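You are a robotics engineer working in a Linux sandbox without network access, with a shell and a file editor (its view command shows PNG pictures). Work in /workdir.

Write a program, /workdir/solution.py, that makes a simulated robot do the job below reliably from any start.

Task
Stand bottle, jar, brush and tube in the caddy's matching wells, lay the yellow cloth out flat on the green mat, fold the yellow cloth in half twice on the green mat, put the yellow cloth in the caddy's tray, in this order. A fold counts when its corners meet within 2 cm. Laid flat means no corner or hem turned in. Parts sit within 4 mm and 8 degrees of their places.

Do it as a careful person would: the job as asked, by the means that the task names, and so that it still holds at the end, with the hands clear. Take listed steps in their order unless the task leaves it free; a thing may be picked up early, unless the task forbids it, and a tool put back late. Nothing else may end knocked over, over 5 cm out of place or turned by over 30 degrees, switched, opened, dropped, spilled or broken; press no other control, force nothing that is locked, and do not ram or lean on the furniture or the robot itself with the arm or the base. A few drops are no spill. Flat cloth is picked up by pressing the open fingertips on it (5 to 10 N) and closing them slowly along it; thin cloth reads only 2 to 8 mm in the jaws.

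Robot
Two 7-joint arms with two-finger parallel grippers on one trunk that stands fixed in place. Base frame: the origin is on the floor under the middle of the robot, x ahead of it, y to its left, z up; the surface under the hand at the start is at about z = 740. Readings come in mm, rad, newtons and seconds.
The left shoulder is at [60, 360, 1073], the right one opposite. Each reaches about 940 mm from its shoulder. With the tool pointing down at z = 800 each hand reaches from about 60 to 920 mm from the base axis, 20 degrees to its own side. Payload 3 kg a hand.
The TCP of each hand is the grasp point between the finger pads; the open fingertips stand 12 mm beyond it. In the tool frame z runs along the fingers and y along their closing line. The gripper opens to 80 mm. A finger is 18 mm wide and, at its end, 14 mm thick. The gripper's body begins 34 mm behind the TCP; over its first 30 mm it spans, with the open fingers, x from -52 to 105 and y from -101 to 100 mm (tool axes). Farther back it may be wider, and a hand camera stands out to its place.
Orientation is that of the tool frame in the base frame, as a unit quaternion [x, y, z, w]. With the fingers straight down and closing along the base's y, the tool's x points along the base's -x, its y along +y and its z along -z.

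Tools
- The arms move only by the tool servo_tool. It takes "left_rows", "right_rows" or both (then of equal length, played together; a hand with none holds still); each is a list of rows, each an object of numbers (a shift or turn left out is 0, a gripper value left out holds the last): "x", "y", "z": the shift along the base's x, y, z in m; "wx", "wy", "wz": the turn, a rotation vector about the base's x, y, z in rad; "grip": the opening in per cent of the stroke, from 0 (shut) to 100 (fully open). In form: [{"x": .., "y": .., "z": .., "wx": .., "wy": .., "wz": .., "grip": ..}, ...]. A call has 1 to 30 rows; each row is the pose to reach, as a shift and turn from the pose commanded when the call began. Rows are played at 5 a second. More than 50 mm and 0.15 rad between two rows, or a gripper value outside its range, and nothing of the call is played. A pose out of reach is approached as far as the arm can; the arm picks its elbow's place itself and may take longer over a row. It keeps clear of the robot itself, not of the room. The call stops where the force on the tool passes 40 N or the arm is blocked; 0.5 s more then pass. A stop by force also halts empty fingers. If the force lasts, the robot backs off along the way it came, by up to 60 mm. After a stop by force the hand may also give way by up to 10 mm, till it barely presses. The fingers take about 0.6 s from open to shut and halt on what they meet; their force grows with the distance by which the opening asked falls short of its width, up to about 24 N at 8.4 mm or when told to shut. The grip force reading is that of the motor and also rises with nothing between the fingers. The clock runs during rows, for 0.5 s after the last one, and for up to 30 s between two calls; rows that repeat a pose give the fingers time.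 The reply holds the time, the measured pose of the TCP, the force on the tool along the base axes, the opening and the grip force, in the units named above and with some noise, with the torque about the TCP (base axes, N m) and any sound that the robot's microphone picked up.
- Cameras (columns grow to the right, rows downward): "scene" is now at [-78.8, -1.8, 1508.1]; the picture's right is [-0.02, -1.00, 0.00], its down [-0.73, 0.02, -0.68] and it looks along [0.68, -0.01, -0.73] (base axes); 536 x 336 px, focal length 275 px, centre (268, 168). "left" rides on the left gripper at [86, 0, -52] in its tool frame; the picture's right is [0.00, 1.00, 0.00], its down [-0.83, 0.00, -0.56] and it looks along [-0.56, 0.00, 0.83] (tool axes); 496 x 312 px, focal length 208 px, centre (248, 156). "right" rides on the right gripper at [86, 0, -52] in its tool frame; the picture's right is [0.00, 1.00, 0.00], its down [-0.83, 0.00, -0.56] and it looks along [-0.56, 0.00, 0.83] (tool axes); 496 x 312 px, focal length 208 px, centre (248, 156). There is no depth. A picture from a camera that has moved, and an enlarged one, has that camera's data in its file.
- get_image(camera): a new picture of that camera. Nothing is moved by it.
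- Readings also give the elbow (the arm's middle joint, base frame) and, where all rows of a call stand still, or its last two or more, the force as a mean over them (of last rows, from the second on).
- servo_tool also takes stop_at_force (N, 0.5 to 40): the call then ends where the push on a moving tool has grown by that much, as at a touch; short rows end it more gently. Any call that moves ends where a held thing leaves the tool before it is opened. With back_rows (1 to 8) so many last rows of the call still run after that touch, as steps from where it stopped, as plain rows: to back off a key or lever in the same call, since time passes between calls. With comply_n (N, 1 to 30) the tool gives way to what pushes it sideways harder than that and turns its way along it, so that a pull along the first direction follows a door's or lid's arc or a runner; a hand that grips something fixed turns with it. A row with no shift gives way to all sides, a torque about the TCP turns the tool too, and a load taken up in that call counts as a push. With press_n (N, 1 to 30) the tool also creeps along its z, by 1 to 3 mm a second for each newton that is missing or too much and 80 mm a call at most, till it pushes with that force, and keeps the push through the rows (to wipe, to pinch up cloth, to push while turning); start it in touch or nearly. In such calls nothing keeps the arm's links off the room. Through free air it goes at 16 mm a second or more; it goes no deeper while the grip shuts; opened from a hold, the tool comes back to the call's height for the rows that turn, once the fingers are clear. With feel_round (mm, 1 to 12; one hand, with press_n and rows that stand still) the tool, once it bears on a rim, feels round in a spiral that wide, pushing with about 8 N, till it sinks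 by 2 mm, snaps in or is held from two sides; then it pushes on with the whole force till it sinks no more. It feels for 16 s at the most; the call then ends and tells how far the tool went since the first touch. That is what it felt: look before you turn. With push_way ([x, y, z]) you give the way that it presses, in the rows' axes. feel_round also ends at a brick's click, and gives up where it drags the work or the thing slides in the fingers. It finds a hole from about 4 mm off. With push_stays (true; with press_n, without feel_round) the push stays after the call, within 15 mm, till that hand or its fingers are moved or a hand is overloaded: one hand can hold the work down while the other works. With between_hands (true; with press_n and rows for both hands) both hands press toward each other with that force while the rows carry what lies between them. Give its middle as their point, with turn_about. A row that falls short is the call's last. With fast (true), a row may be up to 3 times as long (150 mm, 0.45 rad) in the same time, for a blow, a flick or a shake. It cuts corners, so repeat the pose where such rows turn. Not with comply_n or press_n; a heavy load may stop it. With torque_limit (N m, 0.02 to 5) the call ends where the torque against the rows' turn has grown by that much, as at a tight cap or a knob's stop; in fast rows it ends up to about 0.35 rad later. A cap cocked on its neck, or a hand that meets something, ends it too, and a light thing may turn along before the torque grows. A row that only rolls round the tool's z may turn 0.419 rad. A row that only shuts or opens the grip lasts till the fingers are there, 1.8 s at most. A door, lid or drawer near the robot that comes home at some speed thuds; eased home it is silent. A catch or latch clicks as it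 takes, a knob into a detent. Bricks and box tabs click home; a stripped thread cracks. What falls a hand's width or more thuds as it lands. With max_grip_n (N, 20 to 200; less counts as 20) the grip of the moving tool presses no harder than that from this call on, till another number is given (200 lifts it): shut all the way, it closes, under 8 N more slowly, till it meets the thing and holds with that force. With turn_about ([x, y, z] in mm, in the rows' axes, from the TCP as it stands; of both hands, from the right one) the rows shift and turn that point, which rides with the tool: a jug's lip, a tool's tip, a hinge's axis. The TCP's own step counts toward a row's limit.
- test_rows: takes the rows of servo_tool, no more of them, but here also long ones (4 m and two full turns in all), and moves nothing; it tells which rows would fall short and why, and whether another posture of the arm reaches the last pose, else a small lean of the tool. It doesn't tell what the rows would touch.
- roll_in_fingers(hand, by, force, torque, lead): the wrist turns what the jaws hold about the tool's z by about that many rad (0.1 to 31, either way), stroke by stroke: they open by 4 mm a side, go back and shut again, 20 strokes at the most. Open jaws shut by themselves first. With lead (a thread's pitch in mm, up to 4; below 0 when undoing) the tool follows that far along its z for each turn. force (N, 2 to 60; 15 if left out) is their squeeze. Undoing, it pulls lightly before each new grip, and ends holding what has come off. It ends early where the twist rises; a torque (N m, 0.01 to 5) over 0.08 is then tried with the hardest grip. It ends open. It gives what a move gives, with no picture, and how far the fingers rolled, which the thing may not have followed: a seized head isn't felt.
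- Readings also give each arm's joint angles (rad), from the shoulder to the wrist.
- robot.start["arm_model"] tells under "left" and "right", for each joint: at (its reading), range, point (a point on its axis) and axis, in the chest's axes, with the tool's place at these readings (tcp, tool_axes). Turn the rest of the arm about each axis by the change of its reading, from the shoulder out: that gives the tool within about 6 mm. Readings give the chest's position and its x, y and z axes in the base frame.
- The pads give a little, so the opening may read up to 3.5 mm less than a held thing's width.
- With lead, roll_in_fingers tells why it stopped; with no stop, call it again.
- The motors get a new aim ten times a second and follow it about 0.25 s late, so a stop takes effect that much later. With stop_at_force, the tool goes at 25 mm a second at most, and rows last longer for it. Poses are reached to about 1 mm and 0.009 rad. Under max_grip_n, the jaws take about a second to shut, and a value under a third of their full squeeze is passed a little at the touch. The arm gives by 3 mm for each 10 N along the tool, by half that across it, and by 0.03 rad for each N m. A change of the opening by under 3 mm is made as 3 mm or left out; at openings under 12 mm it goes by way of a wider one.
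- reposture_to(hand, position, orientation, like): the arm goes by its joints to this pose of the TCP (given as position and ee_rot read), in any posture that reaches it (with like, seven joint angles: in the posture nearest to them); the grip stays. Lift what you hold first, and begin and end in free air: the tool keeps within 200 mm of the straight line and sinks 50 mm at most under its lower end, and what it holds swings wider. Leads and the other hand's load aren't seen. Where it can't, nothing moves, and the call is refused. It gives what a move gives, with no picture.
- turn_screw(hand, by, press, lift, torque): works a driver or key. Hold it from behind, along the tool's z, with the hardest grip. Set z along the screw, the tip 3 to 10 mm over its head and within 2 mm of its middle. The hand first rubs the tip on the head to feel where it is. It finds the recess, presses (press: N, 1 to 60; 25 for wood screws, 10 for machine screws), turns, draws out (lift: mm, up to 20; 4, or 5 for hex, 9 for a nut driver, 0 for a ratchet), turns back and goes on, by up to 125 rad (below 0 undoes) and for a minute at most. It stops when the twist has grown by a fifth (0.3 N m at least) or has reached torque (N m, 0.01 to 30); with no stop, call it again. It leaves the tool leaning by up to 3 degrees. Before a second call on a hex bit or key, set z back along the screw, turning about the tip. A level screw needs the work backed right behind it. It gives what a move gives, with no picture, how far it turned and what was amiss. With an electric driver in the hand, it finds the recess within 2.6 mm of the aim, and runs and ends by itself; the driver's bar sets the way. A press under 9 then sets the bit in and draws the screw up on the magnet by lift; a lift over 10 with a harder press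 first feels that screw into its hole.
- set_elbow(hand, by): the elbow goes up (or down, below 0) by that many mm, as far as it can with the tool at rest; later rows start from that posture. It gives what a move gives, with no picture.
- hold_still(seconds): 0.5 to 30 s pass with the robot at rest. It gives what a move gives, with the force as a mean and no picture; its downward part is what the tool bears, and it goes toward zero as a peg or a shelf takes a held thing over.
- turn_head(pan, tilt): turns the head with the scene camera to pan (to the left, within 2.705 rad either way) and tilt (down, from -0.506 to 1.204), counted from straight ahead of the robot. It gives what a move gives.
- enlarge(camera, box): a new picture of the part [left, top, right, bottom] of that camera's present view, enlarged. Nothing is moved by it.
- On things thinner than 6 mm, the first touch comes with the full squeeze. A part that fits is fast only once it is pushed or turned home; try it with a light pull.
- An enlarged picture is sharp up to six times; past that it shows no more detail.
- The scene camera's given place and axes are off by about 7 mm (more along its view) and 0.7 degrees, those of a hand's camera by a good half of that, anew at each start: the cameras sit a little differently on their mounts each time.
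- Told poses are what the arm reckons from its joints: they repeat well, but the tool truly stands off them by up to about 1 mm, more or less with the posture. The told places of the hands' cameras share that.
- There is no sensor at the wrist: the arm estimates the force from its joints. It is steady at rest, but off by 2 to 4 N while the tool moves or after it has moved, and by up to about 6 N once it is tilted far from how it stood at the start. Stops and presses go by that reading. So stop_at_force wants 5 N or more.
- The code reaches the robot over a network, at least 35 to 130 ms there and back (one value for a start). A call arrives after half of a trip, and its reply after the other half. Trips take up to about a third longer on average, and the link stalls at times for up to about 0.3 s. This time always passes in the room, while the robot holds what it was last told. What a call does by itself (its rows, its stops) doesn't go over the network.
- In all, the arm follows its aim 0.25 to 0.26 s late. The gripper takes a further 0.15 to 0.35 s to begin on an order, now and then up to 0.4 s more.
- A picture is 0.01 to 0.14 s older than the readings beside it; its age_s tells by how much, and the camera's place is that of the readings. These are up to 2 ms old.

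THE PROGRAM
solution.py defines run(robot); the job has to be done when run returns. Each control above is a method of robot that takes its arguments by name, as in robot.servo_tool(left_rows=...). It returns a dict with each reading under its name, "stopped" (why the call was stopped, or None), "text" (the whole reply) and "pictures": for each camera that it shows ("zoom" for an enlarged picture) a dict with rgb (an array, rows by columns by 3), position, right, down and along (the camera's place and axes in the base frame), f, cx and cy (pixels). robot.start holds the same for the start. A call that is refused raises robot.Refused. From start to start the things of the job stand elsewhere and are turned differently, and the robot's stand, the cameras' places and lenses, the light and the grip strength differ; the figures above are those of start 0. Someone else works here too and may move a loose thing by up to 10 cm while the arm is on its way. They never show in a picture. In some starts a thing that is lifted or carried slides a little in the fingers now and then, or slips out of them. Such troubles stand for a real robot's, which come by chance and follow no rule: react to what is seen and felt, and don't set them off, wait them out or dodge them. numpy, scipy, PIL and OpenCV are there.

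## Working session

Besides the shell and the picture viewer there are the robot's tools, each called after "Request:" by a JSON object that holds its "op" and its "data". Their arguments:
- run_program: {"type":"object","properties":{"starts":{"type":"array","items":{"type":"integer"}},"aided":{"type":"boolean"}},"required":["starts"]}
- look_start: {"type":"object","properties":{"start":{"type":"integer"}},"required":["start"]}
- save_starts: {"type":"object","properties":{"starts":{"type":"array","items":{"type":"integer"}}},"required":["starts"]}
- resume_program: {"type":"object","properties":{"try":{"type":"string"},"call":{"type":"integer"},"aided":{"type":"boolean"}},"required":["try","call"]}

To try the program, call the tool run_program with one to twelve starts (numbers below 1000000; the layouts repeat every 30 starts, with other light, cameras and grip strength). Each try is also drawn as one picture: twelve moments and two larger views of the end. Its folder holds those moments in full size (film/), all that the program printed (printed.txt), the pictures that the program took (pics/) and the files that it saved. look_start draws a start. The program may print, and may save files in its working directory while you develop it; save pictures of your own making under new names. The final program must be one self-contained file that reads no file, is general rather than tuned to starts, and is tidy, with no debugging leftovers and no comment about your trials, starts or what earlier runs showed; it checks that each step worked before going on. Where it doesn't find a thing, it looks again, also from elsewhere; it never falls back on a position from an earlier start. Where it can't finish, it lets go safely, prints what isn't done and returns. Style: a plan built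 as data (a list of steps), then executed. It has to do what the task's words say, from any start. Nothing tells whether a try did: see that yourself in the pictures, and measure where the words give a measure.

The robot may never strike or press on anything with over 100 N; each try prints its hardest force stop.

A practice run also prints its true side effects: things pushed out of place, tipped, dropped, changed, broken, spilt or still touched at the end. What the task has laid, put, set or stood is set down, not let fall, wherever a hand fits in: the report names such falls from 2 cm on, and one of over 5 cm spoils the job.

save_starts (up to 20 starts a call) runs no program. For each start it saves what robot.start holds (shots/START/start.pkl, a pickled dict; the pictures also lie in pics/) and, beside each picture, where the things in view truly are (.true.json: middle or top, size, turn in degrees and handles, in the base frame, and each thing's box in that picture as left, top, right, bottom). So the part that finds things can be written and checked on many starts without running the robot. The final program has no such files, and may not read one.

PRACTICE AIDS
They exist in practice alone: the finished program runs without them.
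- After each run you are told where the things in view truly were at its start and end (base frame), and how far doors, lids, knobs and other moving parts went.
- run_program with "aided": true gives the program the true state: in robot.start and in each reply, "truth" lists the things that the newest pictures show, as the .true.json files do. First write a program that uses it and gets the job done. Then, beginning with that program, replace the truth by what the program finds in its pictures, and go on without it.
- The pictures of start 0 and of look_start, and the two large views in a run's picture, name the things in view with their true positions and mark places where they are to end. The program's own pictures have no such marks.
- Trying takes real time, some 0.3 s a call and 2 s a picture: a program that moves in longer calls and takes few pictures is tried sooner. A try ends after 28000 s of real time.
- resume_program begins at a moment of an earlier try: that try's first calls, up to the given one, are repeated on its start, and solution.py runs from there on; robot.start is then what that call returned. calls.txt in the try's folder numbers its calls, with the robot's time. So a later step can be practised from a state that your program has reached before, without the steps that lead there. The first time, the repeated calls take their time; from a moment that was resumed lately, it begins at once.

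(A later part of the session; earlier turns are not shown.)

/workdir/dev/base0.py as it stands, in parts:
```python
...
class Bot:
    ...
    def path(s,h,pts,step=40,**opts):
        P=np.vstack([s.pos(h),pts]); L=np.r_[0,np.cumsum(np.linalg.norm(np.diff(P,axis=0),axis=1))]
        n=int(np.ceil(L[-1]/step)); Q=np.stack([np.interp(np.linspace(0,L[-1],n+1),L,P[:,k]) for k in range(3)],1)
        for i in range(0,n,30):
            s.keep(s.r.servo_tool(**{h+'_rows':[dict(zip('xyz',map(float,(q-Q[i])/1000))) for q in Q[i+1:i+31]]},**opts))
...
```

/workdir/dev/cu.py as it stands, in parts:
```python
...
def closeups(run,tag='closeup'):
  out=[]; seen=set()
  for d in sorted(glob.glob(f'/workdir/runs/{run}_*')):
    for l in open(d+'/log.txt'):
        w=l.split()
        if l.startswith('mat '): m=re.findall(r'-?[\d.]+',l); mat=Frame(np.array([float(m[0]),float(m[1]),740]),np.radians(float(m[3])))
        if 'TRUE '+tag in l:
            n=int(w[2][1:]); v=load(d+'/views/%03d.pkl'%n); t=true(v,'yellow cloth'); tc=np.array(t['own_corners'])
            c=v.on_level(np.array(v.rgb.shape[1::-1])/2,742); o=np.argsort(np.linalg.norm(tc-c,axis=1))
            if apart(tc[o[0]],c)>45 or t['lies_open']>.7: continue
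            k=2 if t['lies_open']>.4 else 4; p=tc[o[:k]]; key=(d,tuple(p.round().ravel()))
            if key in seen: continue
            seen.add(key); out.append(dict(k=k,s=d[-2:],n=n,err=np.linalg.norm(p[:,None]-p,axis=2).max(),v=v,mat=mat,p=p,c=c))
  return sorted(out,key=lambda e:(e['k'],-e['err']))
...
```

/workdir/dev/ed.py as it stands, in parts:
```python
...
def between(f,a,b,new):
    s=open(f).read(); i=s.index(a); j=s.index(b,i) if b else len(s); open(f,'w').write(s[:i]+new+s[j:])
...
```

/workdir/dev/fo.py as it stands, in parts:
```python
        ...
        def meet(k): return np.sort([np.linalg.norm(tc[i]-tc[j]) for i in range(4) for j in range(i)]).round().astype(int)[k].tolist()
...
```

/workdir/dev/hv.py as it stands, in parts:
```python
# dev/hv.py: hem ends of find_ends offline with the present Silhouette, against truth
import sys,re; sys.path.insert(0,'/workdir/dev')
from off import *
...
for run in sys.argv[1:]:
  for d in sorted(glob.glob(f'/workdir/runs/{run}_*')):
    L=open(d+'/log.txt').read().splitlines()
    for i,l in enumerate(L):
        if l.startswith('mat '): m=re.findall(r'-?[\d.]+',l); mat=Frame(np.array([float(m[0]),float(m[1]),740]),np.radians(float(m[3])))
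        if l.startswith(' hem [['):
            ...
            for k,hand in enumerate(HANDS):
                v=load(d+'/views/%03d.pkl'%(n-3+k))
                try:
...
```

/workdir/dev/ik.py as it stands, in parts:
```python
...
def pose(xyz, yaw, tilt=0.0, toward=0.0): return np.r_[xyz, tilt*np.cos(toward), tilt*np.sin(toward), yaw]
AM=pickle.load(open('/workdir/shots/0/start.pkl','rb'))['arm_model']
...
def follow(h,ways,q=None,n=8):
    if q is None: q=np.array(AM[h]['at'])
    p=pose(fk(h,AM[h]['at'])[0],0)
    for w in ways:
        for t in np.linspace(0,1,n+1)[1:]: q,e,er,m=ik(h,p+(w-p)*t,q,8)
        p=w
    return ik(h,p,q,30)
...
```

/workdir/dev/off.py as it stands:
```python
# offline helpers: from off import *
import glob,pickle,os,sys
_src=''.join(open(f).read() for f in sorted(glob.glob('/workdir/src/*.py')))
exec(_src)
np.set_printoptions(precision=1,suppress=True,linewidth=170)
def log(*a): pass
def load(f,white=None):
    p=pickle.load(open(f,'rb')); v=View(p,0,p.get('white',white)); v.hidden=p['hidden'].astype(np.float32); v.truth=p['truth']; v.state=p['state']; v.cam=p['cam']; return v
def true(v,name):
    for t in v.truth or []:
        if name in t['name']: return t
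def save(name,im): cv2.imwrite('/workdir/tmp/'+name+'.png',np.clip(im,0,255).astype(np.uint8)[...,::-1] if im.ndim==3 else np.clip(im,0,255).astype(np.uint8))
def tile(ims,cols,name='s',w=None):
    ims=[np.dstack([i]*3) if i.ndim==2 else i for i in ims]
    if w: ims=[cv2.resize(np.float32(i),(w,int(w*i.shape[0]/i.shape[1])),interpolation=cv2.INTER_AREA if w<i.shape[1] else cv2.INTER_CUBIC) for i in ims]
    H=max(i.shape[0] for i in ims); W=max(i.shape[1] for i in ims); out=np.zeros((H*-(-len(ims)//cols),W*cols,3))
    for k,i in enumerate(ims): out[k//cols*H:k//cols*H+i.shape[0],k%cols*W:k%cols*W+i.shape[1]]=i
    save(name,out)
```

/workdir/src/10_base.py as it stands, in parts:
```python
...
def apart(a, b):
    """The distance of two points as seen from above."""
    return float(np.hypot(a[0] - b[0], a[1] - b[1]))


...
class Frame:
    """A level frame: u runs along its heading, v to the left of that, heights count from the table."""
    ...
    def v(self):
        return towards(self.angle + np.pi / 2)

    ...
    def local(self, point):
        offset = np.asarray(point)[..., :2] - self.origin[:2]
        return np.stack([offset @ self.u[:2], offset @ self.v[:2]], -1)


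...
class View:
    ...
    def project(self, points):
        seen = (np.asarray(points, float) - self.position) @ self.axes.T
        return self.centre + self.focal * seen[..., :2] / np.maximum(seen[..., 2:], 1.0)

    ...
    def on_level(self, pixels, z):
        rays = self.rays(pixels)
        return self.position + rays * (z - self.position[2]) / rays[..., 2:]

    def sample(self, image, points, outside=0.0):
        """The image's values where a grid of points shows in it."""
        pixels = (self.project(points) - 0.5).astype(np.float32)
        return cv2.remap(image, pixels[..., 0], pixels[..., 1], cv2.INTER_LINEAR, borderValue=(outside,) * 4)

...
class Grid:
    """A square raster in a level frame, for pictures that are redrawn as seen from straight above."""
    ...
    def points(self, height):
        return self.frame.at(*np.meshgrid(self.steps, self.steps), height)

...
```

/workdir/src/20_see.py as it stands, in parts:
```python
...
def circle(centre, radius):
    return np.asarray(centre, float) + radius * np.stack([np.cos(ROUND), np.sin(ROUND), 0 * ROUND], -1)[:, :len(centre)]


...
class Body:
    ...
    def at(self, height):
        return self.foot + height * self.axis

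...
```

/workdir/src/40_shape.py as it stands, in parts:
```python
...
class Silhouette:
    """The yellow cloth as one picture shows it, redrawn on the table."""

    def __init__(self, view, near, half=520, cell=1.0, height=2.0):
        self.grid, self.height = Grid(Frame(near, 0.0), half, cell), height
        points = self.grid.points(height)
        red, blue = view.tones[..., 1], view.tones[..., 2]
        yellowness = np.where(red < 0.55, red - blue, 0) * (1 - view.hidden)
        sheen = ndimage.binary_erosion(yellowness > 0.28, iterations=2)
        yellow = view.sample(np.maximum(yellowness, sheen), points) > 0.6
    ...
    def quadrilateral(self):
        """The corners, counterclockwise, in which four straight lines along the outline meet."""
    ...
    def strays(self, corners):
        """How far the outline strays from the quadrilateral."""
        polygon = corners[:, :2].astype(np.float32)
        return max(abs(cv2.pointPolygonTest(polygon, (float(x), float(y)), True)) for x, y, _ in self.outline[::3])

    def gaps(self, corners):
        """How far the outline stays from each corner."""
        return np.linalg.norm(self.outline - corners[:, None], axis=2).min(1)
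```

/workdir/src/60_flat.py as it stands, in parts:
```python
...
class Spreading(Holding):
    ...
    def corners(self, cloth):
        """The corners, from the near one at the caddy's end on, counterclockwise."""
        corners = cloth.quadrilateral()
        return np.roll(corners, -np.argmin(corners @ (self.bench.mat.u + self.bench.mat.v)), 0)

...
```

```bash
cd /workdir; cat > tmp/t.py <<'EOF'
import sys; sys.path.insert(0,'dev')
from ik import *
print(AM['left']['range'])
S=np.array([60,360.])
for lean in (0,0.21,0.33):
  for z in (800,833,890,1000):
    out=[]
    for r in (280,300,320,340,360):
        b=np.radians(-30); p=pose(np.r_[S+r*np.array([np.cos(b),np.sin(b)]),z],np.radians(-45),lean,np.radians(-45))
        q,e,er,m=follow('left',[p]); out.append('%d:%.0f/%.2f'%(r,e,q[3]))
    print(lean,z,out)
EOF
python tmp/t.py; grep -h "TEXT\|SETBACK" runs/057_start38/log.txt | sed -n 1,12p | cut -c1-250; grep -n "TRUE intray" -B6 -A6 runs/057_start38/log.txt | head -40 | cut -c1-200
```

```text
[[-2.86234, 2.86234], [-1.72788, 1.72788], [-2.86234, 2.86234], [0.10472, 3.03687], [-2.86234, 2.86234], [-0.57596, 3.12414], [-3.64774, 2.07694]]
0 800 ['280:17/3.04', '300:0/3.00', '320:0/2.95', '340:0/2.89', '360:0/2.83']
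0 833 ['280:30/3.04', '300:0/3.03', '320:0/2.97', '340:0/2.91', '360:0/2.85']
0 890 ['280:30/3.04', '300:0/3.03', '320:0/2.97', '340:0/2.91', '360:0/2.85']
0 1000 ['280:0/2.97', '300:0/2.92', '320:0/2.86', '340:0/2.81', '360:0/2.76']
0.21 800 ['280:0/2.81', '300:0/2.77', '320:0/2.73', '340:0/2.70', '360:0/2.77']
0.21 833 ['280:0/2.99', '300:0/2.96', '320:0/2.93', '340:0/2.90', '360:0/2.88']
0.21 890 ['280:64/3.04', '300:32/3.04', '320:4/3.04', '340:0/3.00', '360:0/2.95']
0.21 1000 ['280:25/3.04', '300:0/3.04', '320:0/2.99', '340:0/2.94', '360:0/2.89']
0.33 800 ['280:0/2.83', '300:0/2.79', '320:0/2.74', '340:0/2.69', '360:0/2.64']
0.33 833 ['280:0/2.87', '300:0/2.82', '320:0/2.78', '340:0/2.74', '360:0/2.70']
0.33 890 ['280:82/3.04', '300:34/3.04', '320:0/3.04', '340:0/2.99', '360:0/2.94']
0.33 1000 ['280:56/3.04', '300:28/3.04', '320:2/3.04', '340:0/3.00', '360:0/2.95']
SETBACK 305.6 lay the cloth out flat : the sides of the cloth measure 119, 225, 265, 340 mm ['check_flat', 'expect']
SETBACK 355.4 lay the cloth out flat : the sides of the cloth measure 275, 281, 285, 297 mm ['check_flat', 'expect']
SETBACK 420.4 lay the cloth out flat : the cloth lies in pleats ['check_flat']
SETBACK 424.9 lay the cloth out flat : the cloth lies out of reach ['lay_out', 'throw_side', 'throw_flat']
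SETBACK 431.4 lay the cloth out flat : the cloth lies in pleats ['check_flat']
TEXT 667.6 left hand out of reach, approached as far as the arm can: row 1 (row 1: the arm can't take that pose from this posture; short by 43.0 mm and 0.0 rad)
TEXT 672.6 left hand out of reach, approached as far as the arm can: row 1 (row 1: the arm can't take that pose from this posture; short by 43.0 mm and 0.0 rad)
SETBACK 672.6 put the cloth in the t : an arm cannot be taken aside ['check_put_away', 'park']
TEXT 673.4 left hand out of reach, approached as far as the arm can: row 1 (row 1: the arm can't take that pose from this posture; short by 43.0 mm and 0.0 rad)
TEXT 674.1 left hand out of reach, approached as far as the arm can: row 1 (row 1: the arm can't take that pose from this posture; short by 43.0 mm and 0.0 rad)
TEXT 674.9 left hand out of reach, approached as far as the arm can: row 1 (row 1: the arm can't take that pose from this posture; short by 43.0 mm and 0.0 rad)
SETBACK 674.9 turn the packet : an arm cannot be taken aside ['check_quarter', 'expect', 'survey']
```

```bash
cd /workdir; ls runs/057_start38 | head -20; ls runs | tail -15 | head -3; cat runs/057_start38/printed.txt | tail -5 | cut -c1-300; for f in runs/057_start38/*.txt runs/057_start38/*.json; do echo $f $(wc -c < $f); done; python dev/fd.py 057 38 | cut -c1-200
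```

```text
calls.txt
film
film.png
log.txt
pics
printed.txt
solution.py
trace.txt
views
054_start8
055_start2
056_start17
Not done: lay the cloth out flat on the mat
runs/057_start38/calls.txt 22336
runs/057_start38/log.txt 47397
runs/057_start38/printed.txt 44
runs/057_start38/trace.txt 70549
runs/057_start38/*.json
38 #73 seen [[-271, -160], [21, -160]] true -272,-158,5 20,-156,7 | slid -291,-222,-5 -1,-221,6 | shut -286,-223,14 0,-219,13 | apex -287,-182,159 -2,-181,155
     far seen [[-293, -20], [-2, -26]] true -290,-22,1 -4,-26,5 | down -287,-29,27 -2,-33,25 / -289,-8,1 -2,-13,5 | end -290,-10,3 -1,-1,5 / -293,-8,1 -3,3,4
38 #95 seen [[-236, -184], [-78, -179]] true -92,-179,6 -86,-178,5 | slid -96,-227,-5 -92,-225,-9 | shut -103,-230,19 -97,-227,16 | apex -103,-180,169 -96,-181,167
     far seen [[-232, -17], [-76, -24]] true -82,-25,3 -80,-22,1 | down -97,-35,41 -92,-37,40 / -82,-10,3 -82,-8,1 | end -90,-5,10 -86,-14,9 / -81,-12,3 -80,-10,1
38 #120 seen [[-244, -175], [-80, -179]] true -93,-176,3 -89,-177,1 | slid -91,-226,-3 -88,-226,-6 | shut -94,-227,17 -92,-227,17 | apex -96,-152,205 -93,-152,207
     far seen [] true -99,-151,205 -89,-151,199 | down -371,-97,41 -368,-98,42 / -373,-95,41 -364,-94,34 | end -371,-133,10 -376,-146,5 / -371,-127,18 -363,-120,15bash: runs/057_start38/*.json: No such file or directory
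```

```bash
cd /workdir; cat > dev/tq.py <<'EOF'
# dev/tq.py RUN..: outline figures in the tray against the true meets
import sys,re; sys.path.insert(0,'/workdir/dev')
from off import *
rows=[];ims=[]
for run in sys.argv[1:]:
  for d in sorted(glob.glob(f'/workdir/runs/{run}_*')):
    for l in open(d+'/log.txt'):
        w=l.split()
        if l.startswith('mat '): m=re.findall(r'-?[\d.]+',l); mat=Frame(np.array([float(m[0]),float(m[1]),740]),np.radians(float(m[3])))
        if 'TRUE intray' in l:
            n=int(w[2][1:]); v=load(d+'/views/%03d.pkl'%n); tc=np.array(true(v,'yellow cloth')['own_corners'])
            me=np.sort([np.linalg.norm(tc[i]-tc[j]) for i in range(4) for j in range(i)]); m2=max(apart(a,b) for a in tc for b in tc)
            try:
                s=Silhouette(v,mat.at(-435,-54),200,0.5,8); q=s.quadrilateral()
            except Setback: print(d,n,'none'); continue
            q=np.roll(q,-np.argmin(q@(mat.u+mat.v)),0); poly=q[:,:2].astype(np.float32)
            dist=np.array([cv2.pointPolygonTest(poly,(float(x),float(y)),True) for x,y,_ in s.outline])
            near=[np.linalg.norm(s.outline-c,axis=1)<40 for c in q]
            rows.append((me[-1],f"{d.split('/')[-1]:12} #{n:<4} err {me[-1]:3.0f} {m2:3.0f} sides {np.linalg.norm(q-np.roll(q,-1,0),axis=1).round()} gaps {s.gaps(q).round(1)} rag {np.array([np.ptp(dist[k]) if k.any() else 99 for k in near]).round(1)} stray {np.abs(dist).max():.1f} area {s.area/100:.0f}"))
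            g=Grid(Frame(q.mean(0),mat.angle),105,.8); im=np.ascontiguousarray(v.sample(v.rgb,g.points(8))[::-1])
            for t in tc: p=(g.frame.local(v.on_level(v.project(t),748))+105)/.8; cv2.circle(im,(int(p[0]),len(im)-int(p[1])),2,(255,0,0),-1)
            cv2.putText(im,f"{d[-2:]}:{n} e{me[-1]:.0f}",(2,14),0,.45,(255,0,255),1); ims.append((me[-1],im))
for r in sorted(rows): print(r[1])
tile([i for _,i in sorted(ims,key=lambda e:e[0])],5)
EOF
python dev/tq.py 055 056 057
```

```text
057_start40  #241  err   9   7 sides [150. 157. 151. 156.] gaps [5.5 6.5 2.7 7.1] rag [4.8 6.4 4.1 5.2] stray 5.3 area 234
057_start35  #188  err   9   9 sides [149. 161. 148. 163.] gaps [7.4 3.2 8.5 6.6] rag [4.8 3.5 9.5 5.7] stray 8.9 area 236
057_start45  #156  err   9   6 sides [151. 158. 142. 158.] gaps [6.  0.9 4.4 9.9] rag [4.2 1.7 5.  8.4] stray 7.8 area 228
057_start34  #187  err  11   5 sides [149. 149. 144. 158.] gaps [6.4 2.2 3.6 7.1] rag [4.3 2.2 4.7 5.1] stray 5.2 area 222
057_start39  #249  err  13  10 sides [152. 159. 144. 130.] gaps [3.3 6.4 2.7 4.1] rag [3.1 5.1 2.9 4.8] stray 5.4 area 211
055_start2   #29   err  13  13 sides [150. 170. 147. 153.] gaps [2.7 6.7 1.4 5.9] rag [3.1 6.9 3.5 5.2] stray 6.3 area 239
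057_start54  #138  err  15  12 sides [150. 157. 145. 159.] gaps [7.2 2.1 9.7 6.7] rag [ 5.6  3.  10.5  5. ] stray 9.2 area 229
057_start39  #130  err  15   9 sides [154. 161. 144. 148.] gaps [5.6 3.3 3.1 2.2] rag [4.7 4.9 3.9 2.6] stray 4.1 area 229
057_start42  #148  err  17  11 sides [146. 167. 152. 156.] gaps [ 5.1  0.5 12.5  4.4] rag [ 4.   3.1 11.7  3.9] stray 10.7 area 236
057_start57  #115  err  31  21 sides [146. 163. 147. 152.] gaps [4.1 3.9 3.  6.6] rag [3.3 3.3 2.8 5.3] stray 5.1 area 228
057_start48  #120  err 108 105 sides [157. 149. 153. 242.] gaps [12.2  7.   8.9 87.3] rag [ 7.7  9.4  9.4 99. ] stray 48.1 area 228
057_start48  #239  err 161 161 sides [148. 162. 137. 139.] gaps [3.  3.4 3.9 2. ] rag [2.6 4.3 2.4 1.8] stray 8.3 area 214
```

View /workdir/tmp/s.png

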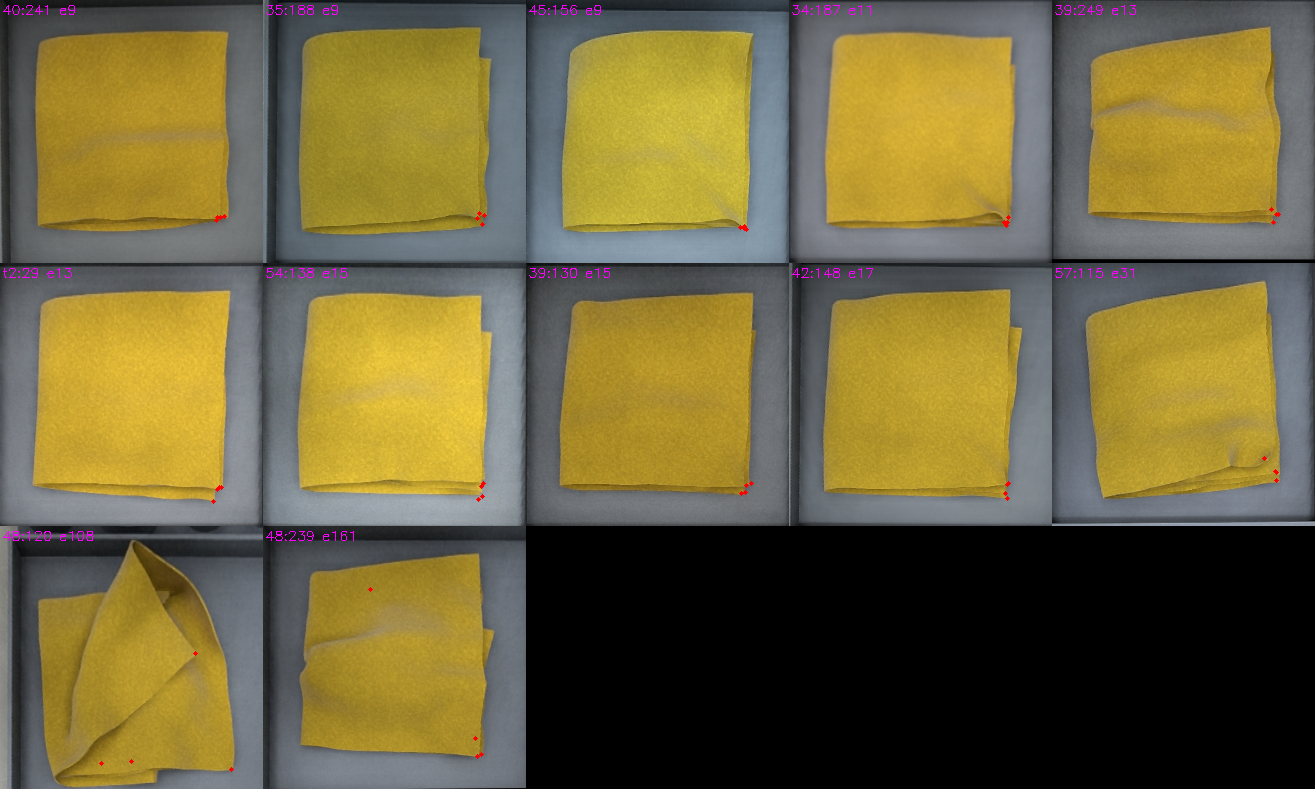

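```bash
cd /workdir; cat > dev/jw.py <<'EOF'
# dev/jw.py RUN..: jaw widths at the edge grasps with the true heights of the corners at the apex
import sys,re,glob,ast,numpy as np
for run in sys.argv[1:]:
  for d in sorted(glob.glob(f'/workdir/runs/{run}_*')):
    L=open(d+'/log.txt').read().split('\n'); out=[]
    for i,l in enumerate(L):
        if l.startswith(' snap shut'):
            w=l.split(); ap=[k for k in L[i+1:i+6] if 'TRUE apex' in k]; dn=[k.split() for k in L[i+1:i+12] if k.startswith(' snap down')]
            z=sorted(c[2] for c in ast.literal_eval(re.search(r'\[\[.*\]\]',ap[0])[0]) if c[2]>60) if ap else 'miss'
            out.append(f"{w[5]},{w[6]}"+(f">{dn[0][5]},{dn[0][6]}" if dn else '')+f" z{z}")
    print(d.split('/')[-1],' | '.join(out))
EOF
python dev/jw.py 054 057
```

```text
054_start0 10.8,2.4>9.6,2.2 z[140, 161] | 3.2,2.8>2.8,2.8 z[152, 161]
054_start1 2.0,2.2>2.0,2.0 z[156, 160] | 3.2,3.6>2.6,3.2 z[160, 163] | 2.2,2.0>2.2,2.0 z[156, 163] | 2.8,3.4>2.8,2.8 z[161, 162]
054_start11 
054_start14 2.1,1.9>1.9,1.9 z[152, 159] | 2.9,2.1>2.9,1.9 z[156, 158] | 2.3,1.9>2.1,1.9 z[152, 162]
054_start17 2.1,2.1>1.8,2.1 z[154, 160] | 2.8,3.5>2.8,3.1 z[162, 163]
054_start2 2.3,2.3>2.0,2.0 z[156, 159] | 2.0,3.2>2.0,2.9 z[157, 163]
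054_start20 2.0,2.3>2.0,2.0 z[161, 162] | 3.1,3.1>2.7,2.7 z[158, 159]
054_start24 
054_start3 2.2,2.6>2.2,2.6 z[155, 156] | 3.0,3.2>2.7,2.9 z[157, 165]
054_start6 2.0,2.4>2.0,2.4 z[160, 161] | 2.4,2.8>2.4,2.8 z[162, 164] | 2.0,2.4>2.0,2.4 z[154, 167] | 2.4,3.2>2.4,3.2 z[161, 169]
054_start7 2.5,2.2>2.5,2.1 z[158, 160] | 2.7,2.8>2.7,2.7 z[156, 163]
054_start8 2.0,2.0>2.0,2.0 z[156, 160] | 2.7,2.7>2.6,2.9 z[159, 161]
057_start34 2.1,1.8>1.8,1.8 z[160, 166] | 2.4,2.4>2.4,2.4 z[168, 169] | 4.9,4.5>4.2,4.5 z[209, 210, 210, 215]
057_start35 1.9,1.9>1.9,1.9 z[160, 165] | 2.6,2.3>2.6,2.2 z[160, 167] | 5.4,4.0>5.1,3.9 z[199, 200, 207, 209]
057_start38 2.2,1.9>1.9,1.9 z[155, 159] | 2.6,2.6>2.6,2.6 z[167, 169] | 5.8,4.5>4.8,4.2 z[199, 205, 205, 207]
057_start39 1.8,1.8>1.8,1.8 z[161, 167] | 2.4,2.4>2.4,2.4 z[165, 166] | 5.4,4.5>4.5,4.5 z[204, 208, 209, 211] | 1.8,1.8>1.8,1.8 z[162, 163] | 2.1,2.7>2.1,2.7 z[164, 164] | 5.1,4.5>4.2,3.9 z[207, 210, 211, 212]
057_start40 2.0,2.0>2.0,2.0 z[161, 161] | 2.8,0.0 zmiss | 0.0,0.0 zmiss | 0.0,0.0 zmiss | 2.5,2.0>2.5,2.0 z[142, 161] | 2.2,2.5>2.2,2.5 z[164, 165] | 5.9,5.0>5.3,3.9 z[192, 200, 206, 209]
057_start42 1.8,1.8>1.8,1.8 z[164, 164] | 2.4,2.8>2.4,2.6 z[163, 168] | 6.2,4.4>5.2,4.0 z[209, 210, 211, 213]
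057_start43 
057_start45 2.1,2.3>2.1,2.1 z[167, 167] | 9.9,2.7>2.9,2.7 z[166, 166] | 6.8,4.0>6.1,4.0 z[205, 206, 207, 210]
057_start46 1.9,1.9>1.9,1.9 z[158, 160] | 2.7,1.7>2.7,0.9 z[161, 165]
057_start48 2.0,2.0>2.0,2.0 z[153, 160] | 2.3,2.3>2.3,2.3 z[157, 164] | 4.7,0.0 zmiss | 4.3,2.0>3.5,2.0 z[113, 118, 154, 203] | 2.0,2.0>2.0,2.0 z[153, 161] | 2.3,2.0>2.3,2.0 z[105, 162] | 2.3,2.3>2.3,2.3 z[189, 195, 211]
057_start54 2.2,2.0>2.2,2.0 z[157, 164] | 2.5,2.5>2.5,2.3 z[164, 170] | 5.4,4.3>4.9,4.0 z[206, 208, 209, 211] | 2.0,2.0>2.0,2.0 z[163, 164] | 2.3,2.5>2.3,2.5 z[160, 164] | 4.9,4.0>4.9,3.6 z[198, 208, 209, 209]
057_start57 2.0,2.0>2.0,2.0 z[159, 161] | 2.6,3.1>2.6,2.6 z[144, 160] | 5.3,4.0>3.7,4.0 z[188, 201, 202, 203]
```

```bash
cd /workdir; python - <<'EOF'
import sys; sys.path.insert(0,'/workdir/dev')
from ed import *
between(H,'    def strays(self, corners):','    def gaps(self, corners):','''    def offsets(self, corners):
        """How far each point of the outline lies within the quadrilateral."""
        polygon = corners[:, :2].astype(np.float32)
        return np.array([cv2.pointPolygonTest(polygon, (float(x), float(y)), True) for x, y, _ in self.outline])

    def raggedness(self, corners):
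        """How far the outline swerves near each corner, as it does where layers fail to meet."""
        offsets, distances = self.offsets(corners), np.linalg.norm(self.outline - corners[:, None], axis=2)
        return np.array([np.ptp(offsets[row < row.min() + 38]) for row in distances])

''')
EOF
cat dev/ed.py; sed -n '/def offsets/,$p' src/40_shape.py
cat > dev/fq.py <<'EOF'
# dev/fq.py RUN..: outline figures of the surveys of folded cloth against the true meets
import sys,re; sys.path.insert(0,'/workdir/dev')
from off import *
rows=[]
for run in sys.argv[1:]:
  for d in sorted(glob.glob(f'/workdir/runs/{run}_*')):
    armed=0
    for l in open(d+'/log.txt'):
        w=l.split()
        if l.startswith('mat '): m=re.findall(r'-?[\d.]+',l); mat=Frame(np.array([float(m[0]),float(m[1]),740]),np.radians(float(m[3])))
        if l.startswith(' snap folded'): armed='f'
        if l.startswith(' snap slid'): armed='t'
        if 'TRUE intray' in l or l.startswith(' snap shut'): armed=0
        if armed and 'TRUE survey' in l:
            n=int(w[2][1:]); v=load(d+'/views/%03d.pkl'%n); tc=np.array(true(v,'yellow cloth')['own_corners']); tag=armed; armed=0
            me=np.sort([np.linalg.norm(tc[i]-tc[j]) for i in range(4) for j in range(i)]); st=1 if me[-1]>200 else 2
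            try:
                s=Silhouette(v,mat.at(-150,-80),300); q=s.quadrilateral()
            except Setback: print(d,n,'none'); continue
            q=np.roll(q,-np.argmin(q@(mat.u+mat.v)),0); e=me[1] if st==1 else me[-1]
            rows.append((st,tag,e,f"{st}{tag} {d.split('/')[-1]:12} #{n:<4} err {e:3.0f} sides {np.linalg.norm(q-np.roll(q,-1,0),axis=1).round()} rag {s.raggedness(q).round(1)} stray {np.abs(s.offsets(q)).max():.1f} area {s.area/100:.0f}"))
for r in sorted(rows): print(r[3])
EOF
python dev/fq.py 054 057
```

```text
def sub(f,a,b,n=1):
    s=open(f).read(); assert s.count(a)>=1,(f,a); open(f,'w').write(s.replace(a,b) if n==0 else s.replace(a,b,n))
def between(f,a,b,new):
    s=open(f).read(); i=s.index(a); j=s.index(b,i) if b else len(s); open(f,'w').write(s[:i]+new+s[j:])
B,S,I,H,K,F,G,R=['/workdir/src/'+n for n in('10_base.py','20_see.py','30_items.py','40_shape.py','50_hold.py','60_flat.py','70_fold.py','90_run.py')]
    def offsets(self, corners):
        """How far each point of the outline lies within the quadrilateral."""
        polygon = corners[:, :2].astype(np.float32)
        return np.array([cv2.pointPolygonTest(polygon, (float(x), float(y)), True) for x, y, _ in self.outline])

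    def raggedness(self, corners):
        """How far the outline swerves near each corner, as it does where layers fail to meet."""
        offsets, distances = self.offsets(corners), np.linalg.norm(self.outline - corners[:, None], axis=2)
        return np.array([np.ptp(offsets[row < row.min() + 38]) for row in distances])

    def gaps(self, corners):
        """How far the outline stays from each corner."""
        return np.linalg.norm(self.outline - corners[:, None], axis=2).min(1)


1f 057_start39  #84   err   4 sides [298. 145. 296. 147.] rag [6.9 7.3 5.2 5. ] stray 5.2 area 442
1f 057_start34  #141  err   5 sides [301. 147. 293. 150.] rag [2.8 5.7 4.5 4.1] stray 3.6 area 444
1f 057_start39  #203  err   5 sides [299. 146. 292. 149.] rag [4.4 3.3 7.  2.9] stray 4.3 area 440
1f 057_start38  #84   err   5 sides [300. 147. 295. 144.] rag [2.8 4.8 2.5 4.7] stray 2.7 area 436
1f 054_start1   #143  err   7 sides [298. 148. 300. 145.] rag [4.  1.8 4.7 5.3] stray 4.3 area 444
1f 057_start40  #76   err   8 sides [300. 146. 295. 147.] rag [ 3.9 14.8  6.5  7. ] stray 9.1 area 438
1f 057_start42  #102  err   8 sides [297. 145. 296. 145.] rag [3.2 1.6 5.1 5.2] stray 3.0 area 436
1f 057_start54  #92   err   8 sides [300. 148. 288. 146.] rag [5.5 3.6 1.8 2.5] stray 3.7 area 436
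1f 054_start7   #93   err   9 sides [300. 143. 293. 146.] rag [5.7 3.3 3.4 2.8] stray 5.3 area 434
1f 054_start8   #64   err   9 sides [297. 147. 295. 145.] rag [5.4 4.6 3.5 2.7] stray 4.8 area 436
1f 054_start17  #142  err   9 sides [301. 145. 294. 149.] rag [2.7 3.  3.6 2.2] stray 2.1 area 440
1f 054_start2   #137  err  11 sides [302. 148. 295. 149.] rag [3.7 2.  6.3 3.7] stray 6.3 area 449
1f 054_start20  #74   err  12 sides [299. 148. 295. 147.] rag [5.3 5.4 2.3 3.5] stray 4.3 area 444
1f 054_start6   #166  err  12 sides [298. 149. 292. 144.] rag [10.4  8.4  4.5  6.3] stray 6.2 area 435
1f 054_start1   #73   err  12 sides [300. 148. 295. 147.] rag [4.7 4.8 2.5 4.9] stray 4.1 area 442
1f 054_start6   #79   err  13 sides [299. 147. 294. 146.] rag [2.4 2.4 2.1 2.1] stray 2.6 area 438
1f 057_start48  #67   err  13 sides [300. 147. 300. 146.] rag [3.8 5.2 8.9 3.4] stray 6.7 area 443
1f 057_start46  #108  err  14 sides [303. 146. 290. 148.] rag [ 5.8 10.3  4.4  5. ] stray 6.6 area 437
1f 057_start54  #194  err  15 sides [301. 147. 290. 145.] rag [ 6.9 13.1  7.6  2.5] stray 10.6 area 434
1f 057_start35  #142  err  15 sides [297. 142. 289. 147.] rag [ 7.1 20.1  5.8  3.6] stray 14.9 area 422
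1f 057_start45  #110  err  16 sides [299. 147. 293. 147.] rag [3.1 5.1 6.1 6.2] stray 5.6 area 440
1f 054_start14  #62   err  17 sides [298. 145. 302. 146.] rag [ 6.2  6.  10.3  4.4] stray 9.2 area 440
1f 054_start14  #148  err  18 sides [299. 145. 298. 149.] rag [4.  4.4 8.8 3.5] stray 6.1 area 442
1f 054_start3   #103  err  23 sides [300. 148. 293. 146.] rag [10.1  3.1  2.7  8.6] stray 6.0 area 440
1f 057_start40  #184  err  23 sides [297. 149. 294. 147.] rag [3.7 5.7 3.8 3.3] stray 3.9 area 441
1f 057_start57  #69   err  23 sides [298. 142. 295. 148.] rag [ 5.8  9.4 15.6  3.8] stray 10.9 area 436
1f 054_start0   #110  err  28 sides [300. 147. 292. 146.] rag [ 7.1 11.9  6.9  3.2] stray 8.7 area 435
1f 057_start48  #193  err  32 sides [299. 164. 294. 144.] rag [4.3 6.6 9.8 4.7] stray 5.5 area 459
1t 057_start34  #146  err   5 sides [146. 300. 147. 301.] rag [2.5 1.9 4.5 3.4] stray 3.7 area 441
1t 057_start39  #208  err   5 sides [144. 300. 149. 296.] rag [4.3 6.1 5.2 7.3] stray 6.2 area 439
1t 057_start39  #89   err   5 sides [146. 300. 145. 300.] rag [2.9 2.7 2.9 8.1] stray 8.5 area 444
1t 057_start54  #97   err   6 sides [147. 293. 146. 302.] rag [2.2 3.  5.2 2.4] stray 4.6 area 439
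1t 057_start38  #89   err   6 sides [146. 297. 144. 298.] rag [2.2 3.  5.3 4.3] stray 4.4 area 435
1t 057_start42  #107  err   7 sides [146. 298. 145. 297.] rag [3.5 2.8 4.9 6.4] stray 6.4 area 436
1t 054_start1   #146  err   8 sides [147. 302. 145. 298.] rag [1.4 3.  2.6 4.6] stray 4.5 area 444
1t 057_start40  #81   err   8 sides [145. 300. 146. 304.] rag [5.  4.5 6.5 3.7] stray 5.9 area 442
1t 054_start8   #67   err   9 sides [148. 299. 145. 295.] rag [2.2 2.8 4.7 8.5] stray 8.1 area 440
1t 054_start7   #96   err   9 sides [143. 293. 148. 298.] rag [3.2 3.5 6.8 7.1] stray 6.3 area 434
1t 054_start17  #145  err   9 sides [147. 292. 146. 298.] rag [1.4 2.4 4.4 5. ] stray 3.6 area 435
1t 054_start1   #76   err  11 sides [148. 297. 148. 303.] rag [1.5 2.  4.1 8.4] stray 7.6 area 448
1t 054_start20  #77   err  12 sides [149. 296. 146. 304.] rag [1.8 2.2 3.1 6.1] stray 4.8 area 446
1t 054_start2   #140  err  12 sides [147. 302. 147. 302.] rag [1.5 1.9 5.5 4.1] stray 3.8 area 448
1t 054_start6   #82   err  12 sides [147. 296. 146. 297.] rag [1.6 2.3 3.6 4.2] stray 3.3 area 438
1t 054_start6   #169  err  13 sides [148. 290. 146. 301.] rag [3.2 4.3 6.4 7.5] stray 6.2 area 439
1t 057_start46  #113  err  14 sides [145. 293. 151. 305.] rag [4.  4.2 6.4 8.5] stray 7.5 area 445
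1t 057_start48  #72   err  15 sides [148. 304. 145. 299.] rag [2.3 7.  2.7 7.4] stray 6.8 area 446
1t 057_start54  #199  err  15 sides [143. 298. 149. 302.] rag [ 4.   5.4  3.1 13.9] stray 12.1 area 443
1t 057_start35  #147  err  15 sides [147. 294. 145. 301.] rag [2.4 4.3 3.6 7.5] stray 6.8 area 437
1t 057_start45  #115  err  16 sides [145. 296. 147. 297.] rag [2.8 3.8 3.  3.4] stray 3.1 area 436
1t 054_start14  #65   err  18 sides [150. 299. 144. 300.] rag [2.7 6.6 9.9 7.6] stray 7.9 area 444
1t 054_start14  #151  err  18 sides [149. 298. 145. 295.] rag [2.6 6.4 3.  4.5] stray 5.7 area 438
1t 054_start3   #106  err  22 sides [148. 293. 145. 299.] rag [1.2 4.4 5.3 9.9] stray 9.3 area 437
1t 054_start14  #156  err  22 sides [148. 299. 146. 297.] rag [3.1 8.  3.5 4.1] stray 8.0 area 439
1t 057_start57  #74   err  23 sides [144. 299. 145. 301.] rag [3.2 9.1 5.3 5.3] stray 5.2 area 439
1t 057_start40  #189  err  23 sides [146. 300. 145. 300.] rag [2.1 2.1 6.3 2.7] stray 4.7 area 441
1t 054_start0   #113  err  24 sides [146. 298. 146. 301.] rag [2.9 2.  4.2 5.1] stray 5.0 area 442
1t 057_start48  #198  err  32 sides [162. 296. 154. 300.] rag [ 4.9  8.6  6.3 11.9] stray 7.0 area 469
2f 054_start2   #153  err   7 sides [155. 147. 148. 153.] rag [2.5 1.5 3.7 4.4] stray 2.7 area 230
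2f 057_start34  #163  err   7 sides [152. 150. 149. 148.] rag [3.6 2.  3.4 2.9] stray 2.7 area 226
2f 057_start39  #225  err   7 sides [153. 150. 150. 152.] rag [2.2 2.4 1.9 5. ] stray 4.4 area 232
2f 054_start8   #80   err   8 sides [153. 151. 150. 148.] rag [2.4 2.6 4.6 8.4] stray 7.8 area 230
2f 057_start45  #132  err   8 sides [152. 147. 147. 150.] rag [2.4 1.7 3.1 2.6] stray 2.3 area 224
2f 057_start40  #206  err   8 sides [152. 145. 148. 151.] rag [2.4 2.2 3.8 2.2] stray 3.8 area 225
2f 054_start6   #95   err   9 sides [154. 152. 148. 146.] rag [2.7 1.9 5.  3.9] stray 3.4 area 227
2f 057_start35  #164  err  10 sides [156. 145. 155. 148.] rag [4.3 1.8 4.9 6.7] stray 6.6 area 230
2f 054_start17  #158  err  12 sides [154. 144. 150. 150.] rag [3.7 2.7 4.  5.1] stray 4.0 area 226
2f 057_start42  #124  err  12 sides [155. 149. 151. 146.] rag [3.7 1.8 4.8 3.4] stray 3.1 area 228
2f 057_start39  #106  err  13 sides [150. 152. 151. 151.] rag [3.2 5.3 3.1 2. ] stray 3.0 area 229
2f 057_start54  #216  err  13 sides [155. 134. 155. 153.] rag [4.8 3.9 2.9 4.7] stray 4.5 area 224
2f 054_start7   #109  err  13 sides [154. 147. 151. 150.] rag [3.6 2.4 4.  4.4] stray 4.1 area 229
2f 054_start20  #90   err  13 sides [155. 146. 151. 149.] rag [4.3 2.5 2.  7.6] stray 7.2 area 227
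2f 057_start54  #114  err  14 sides [154. 145. 153. 149.] rag [3.7 2.8 8.2 1.9] stray 4.6 area 227
2f 057_start38  #106  err  14 sides [151. 151. 155. 147.] rag [3.  2.9 8.9 5.7] stray 5.1 area 231
2f 054_start0   #126  err  14 sides [154. 147. 148. 150.] rag [3.3 2.4 2.7 2.2] stray 3.3 area 226
2f 054_start1   #159  err  14 sides [152. 149. 150. 147.] rag [3.5 2.4 2.1 2.2] stray 2.1 area 226
2f 057_start48  #89   err  16 sides [156. 149. 153. 145.] rag [3.8 1.9 5.6 4.6] stray 4.6 area 229
2f 054_start1   #89   err  18 sides [151. 148. 152. 149.] rag [2.9 2.1 2.2 5.7] stray 5.2 area 228
2f 054_start6   #182  err  24 sides [154. 143. 149. 153.] rag [ 4.1  2.5 10.   4.9] stray 5.7 area 227
2f 054_start3   #119  err  26 sides [152. 147. 149. 151.] rag [3.3 3.3 7.9 2.7] stray 4.7 area 227
2f 057_start57  #91   err  33 sides [152. 148. 152. 150.] rag [3.9 2.1 3.2 3.7] stray 3.1 area 228
2f 054_start14  #78   err  34 sides [158. 142. 166. 147.] rag [9.7 2.1 6.8 9.1] stray 6.0 area 235
2f 057_start46  #130  err  42 sides [161. 146. 187. 159.] rag [ 5.7  6.6  4.6 24.8] stray 24.0 area 255
2f 057_start48  #215  err 175 sides [164. 143. 162. 152.] rag [3.  4.2 5.6 2.7] stray 4.1 area 244
2t 057_start34  #168  err   8 sides [148. 151. 149. 153.] rag [1.7 1.9 4.5 3.8] stray 3.2 area 227
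2t 057_start39  #230  err   8 sides [148. 153. 149. 158.] rag [2.  2.5 2.4 3.8] stray 3.5 area 233
2t 057_start45  #137  err   8 sides [146. 149. 150. 154.] rag [2.8 3.2 2.7 2.8] stray 2.6 area 226
2t 057_start40  #211  err   8 sides [149. 148. 150. 152.] rag [3.  2.3 2.6 2.4] stray 2.3 area 227
2t 057_start35  #169  err   9 sides [147. 159. 149. 161.] rag [3.1 2.8 3.1 4.6] stray 4.5 area 238
2t 057_start42  #129  err  12 sides [147. 153. 149. 159.] rag [2.4 2.  7.  4.2] stray 5.9 area 232
2t 057_start39  #111  err  13 sides [151. 151. 148. 153.] rag [3.3 3.7 2.2 3.5] stray 2.7 area 229
2t 057_start54  #221  err  14 sides [140. 158. 153. 157.] rag [4.6 2.3 2.3 4.7] stray 4.6 area 232
2t 057_start38  #111  err  14 sides [149. 160. 147. 157.] rag [2.  5.1 2.4 3.5] stray 3.5 area 235
2t 057_start54  #119  err  14 sides [146. 156. 148. 157.] rag [2.9 5.1 2.8 4.5] stray 3.9 area 232
2t 057_start48  #94   err  16 sides [149. 156. 148. 158.] rag [2.3 2.6 6.7 3.7] stray 5.6 area 235
2t 057_start57  #96   err  34 sides [147. 153. 148. 155.] rag [1.  3.2 5.3 4.5] stray 3.9 area 230
2t 057_start48  #220  err 176 sides [148. 167. 146. 168.] rag [2.7 7.8 5.5 4.3] stray 6.6 area 248
```

```bash
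cd /workdir; cat > dev/fe.py <<'EOF'
# dev/fe.py RUN..: per fold: how far the far corners slid, and top minus bottom at the end
import sys,re,glob,ast,numpy as np
rows={1:[],2:[]}
for run in sys.argv[1:]:
 for d in sorted(glob.glob(f'/workdir/runs/{run}_*')):
    s=d.split('start')[-1]; L=open(d+'/log.txt').read().split('\n')
    for i,l in enumerate(L):
        if l.startswith(' hem'):
            T={}; far=[]
            for k in L[i+1:i+24]:
                if 'TRUE' in k and k.split()[1] not in T: T[k.split()[1]]=np.array(ast.literal_eval(re.search(r'\[\[.*\]\]',k)[0]))
                if k.startswith(' far'): far.append(ast.literal_eval(re.search(r'\[.*\]',k)[0]))
                if k.startswith(' snap folded') or k.startswith('SETBACK'): break
            if 'folded' not in T or not far: continue
            c=T['hem']; o=np.argsort(c[:,1]); near=sorted(o[:2],key=lambda j:c[j,0]); fr=sorted(o[2:],key=lambda j:c[j,0])
            st=1 if np.ptp(c[:,0])>200 else 2
            f=lambda a:' '.join('%4d'%x for x in np.ravel(a))
            rows[st].append(f"{st} {run}_{s:3} slide uv {f((T['down'][fr]-T['apex'][fr])[:,:2])} | then {f((T['folded'][fr]-T['down'][fr])[:,1])} | depth {f(T['apex'][near][:,2]-143)} | end uvz {f((T['folded'][near]-T['folded'][fr]))}")
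for st in rows: print('\n'.join(rows[st]))
EOF
python dev/fe.py 054 057
```

```text
1 054_0   slide uv    0   17    2    6 | then   12    6 | depth   -3   18 | end uvz    6  -23   15  -12   -2   13
1 054_1   slide uv   -1   11    1   19 | then   13   10 | depth   13   17 | end uvz    2  -12    2   -4   -6    4
1 054_1   slide uv   -2   10   -2   16 | then   18    4 | depth   20   13 | end uvz    6    0    1   -1   -2    7
1 054_14  slide uv    2   14    0    7 | then   15   -1 | depth   16    9 | end uvz    8   -5   -6    8  -13    6
1 054_14  slide uv    0   14    0    6 | then   14   -1 | depth   19    9 | end uvz    5   -3    8    3  -14   11
1 054_17  slide uv   -1   21   -1    7 | then    4   -2 | depth   17   11 | end uvz   10   -2    1   -1   -5    1
1 054_2   slide uv   -2   10    0   13 | then   15    6 | depth   13   16 | end uvz    0   -5    3   -7   -3    8
1 054_20  slide uv   -1   13   -1   14 | then    9    6 | depth   19   18 | end uvz   10   -6    2   -4   -5    3
1 054_3   slide uv   -1   11    7   10 | then    2    1 | depth   12   13 | end uvz   21  -10    2    4    0    0
1 054_6   slide uv   -1   12    0   10 | then    3   10 | depth   18   17 | end uvz    4   -6   11   -2   -1    3
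1 054_6   slide uv   -1    8    3    4 | then    6    2 | depth   24   11 | end uvz   11    4    4    3   -6    5
1 054_7   slide uv   -1    9   -1   17 | then   12    0 | depth   15   17 | end uvz    1   -5    7   -8   -2    4
1 054_8   slide uv    0   11    1   10 | then   13   12 | depth   17   13 | end uvz    7   -6    1   -2   -7    5
1 057_34  slide uv   -3   21    4   17 | then    1    2 | depth   17   23 | end uvz    1    1    3   -2   -4    1
1 057_35  slide uv   -1   20   -3   17 | then    0    4 | depth   22   17 | end uvz    3   -3    0   -9   -8    9
1 057_38  slide uv    1   14    2   13 | then    0   16 | depth   16   12 | end uvz    3   -2    2    2   -4    1
1 057_39  slide uv   -3   12   -1   17 | then    0    9 | depth   24   18 | end uvz   -1    0    4   -2   -1    4
1 057_39  slide uv    1   19    1   14 | then    4   -1 | depth   19   20 | end uvz    1   -4    2   -2    5    0
1 057_40  slide uv   -2   17    1    9 | then    0   17 | depth   18   18 | end uvz    3    0    3   -5    1    6
1 057_40  slide uv   -1   21    2   11 | then    1    1 | depth   -1   18 | end uvz    1  -13   19   -2    1    6
1 057_42  slide uv   -1   15   -1   18 | then    2    2 | depth   21   21 | end uvz    5   -1    4   -6    2    4
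1 057_45  slide uv   -1   18    2    9 | then    4   12 | depth   24   24 | end uvz    2    1    1   -3   -7   13
1 057_46  slide uv    5   23    3   17 | then   10    0 | depth   17   15 | end uvz    2  -13    4   -3   -3    7
1 057_48  slide uv   -4   17   -2    8 | then    2    2 | depth   17   10 | end uvz   13   -3    2    7  -10    2
1 057_48  slide uv   -5   20   -6   29 | then    2    6 | depth   18   10 | end uvz   13   -9   15    9  -30   -1
1 057_54  slide uv    4   24   -1   17 | then    3   -2 | depth   21   14 | end uvz    6    1    6   -6   -2    2
1 057_54  slide uv    1   26    4    9 | then   13    2 | depth   20   21 | end uvz    0  -15    0   -6    2    3
1 057_57  slide uv   -4   17    2   13 | then   10    4 | depth   18   16 | end uvz    0   -5    2    8   20    8
2 054_0   slide uv   13   17   -1   11 | then   10    6 | depth    9   18 | end uvz    3   -8    2    2   -2   14
2 054_1   slide uv   -1   15   -3   16 | then    0    0 | depth   17   20 | end uvz    9   -5    6    0  -10   14
2 054_1   slide uv   -2   19   -5   24 | then    0    0 | depth   19   18 | end uvz   -3   -5    3    2   -8   10
2 054_14  slide uv    6   -3    7   -2 | then    1    0 | depth   15   13 | end uvz  -25   19   -3  -12   -3   -7
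2 054_17  slide uv   -1    8   -1    7 | then    1    0 | depth   20   19 | end uvz   -5    9    5   -2   -2    2
2 054_2   slide uv    0   12    0    9 | then    7    7 | depth   14   20 | end uvz    3   -2    3    0    2    6
2 054_20  slide uv    1   11    1    9 | then    8    8 | depth   15   16 | end uvz    0    0    4   -3  -10    7
2 054_3   slide uv   -1    9   -1   10 | then    2    0 | depth   22   14 | end uvz   11   23    6    3   -6    5
2 054_6   slide uv    1   11   -1   10 | then    2    1 | depth   21   19 | end uvz   -4    5    4   -2   -2    5
2 054_6   slide uv    2    7    3    7 | then    0    0 | depth   26   18 | end uvz   -9    8    9   -5    5    9
2 054_7   slide uv    3    9    2    7 | then    1    1 | depth   13   20 | end uvz   -1   -6    1   -3   -4   12
2 054_8   slide uv    0   11   -1   11 | then    2    1 | depth   18   16 | end uvz    0    7    0    0   -3    6
2 057_34  slide uv   -2    9   -3   10 | then    2    3 | depth   25   26 | end uvz   -3    0    6    0   -3    6
2 057_35  slide uv    1   10    2    5 | then    2    3 | depth   17   24 | end uvz   -4   -4    2   -5    1    3
2 057_38  slide uv    0   15   -2   14 | then   -2   -2 | depth   26   24 | end uvz   -9    7    7   -6   -4    8
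2 057_39  slide uv    1    4    0    4 | then    2    4 | depth   22   23 | end uvz   -4    7    7   -3    2   10
2 057_39  slide uv   -1   10    0    8 | then    2    1 | depth   21   21 | end uvz    1   -2    4    0    0    5
2 057_40  slide uv   13    8   -2    6 | then    0    0 | depth   21   22 | end uvz   -2    1    4    0    8    3
2 057_42  slide uv    2    6    2    6 | then    2    1 | depth   25   20 | end uvz   -4    3    8   -7   -1    8
2 057_45  slide uv    0    6    1    5 | then    4    4 | depth   23   23 | end uvz   -1   -2    2    0   -5    7
2 057_46  slide uv    6   -4    7   -8 | then   -1   -2 | depth   18   22 | end uvz  -24   15   -2  -32   10   11
2 057_48  slide uv    4    7    6    5 | then    1    1 | depth   21   14 | end uvz   -9   10    7   -4  -11   10
2 057_48  slide uv    2    4    0    5 | then    4    1 | depth  -38   19 | end uvz -141  -69    6   10   -9    3
2 057_54  slide uv   -1   10    0    8 | then    1    0 | depth   21   27 | end uvz   -5    2    5   -6    4   12
2 057_54  slide uv    4    9    3    8 | then    1    0 | depth   21   17 | end uvz    8   -4    8   -3   -5    4
2 057_57  slide uv    3    5    3    4 | then    1    1 | depth    1   17 | end uvz  -19  -19   15   -3   -3    4
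```

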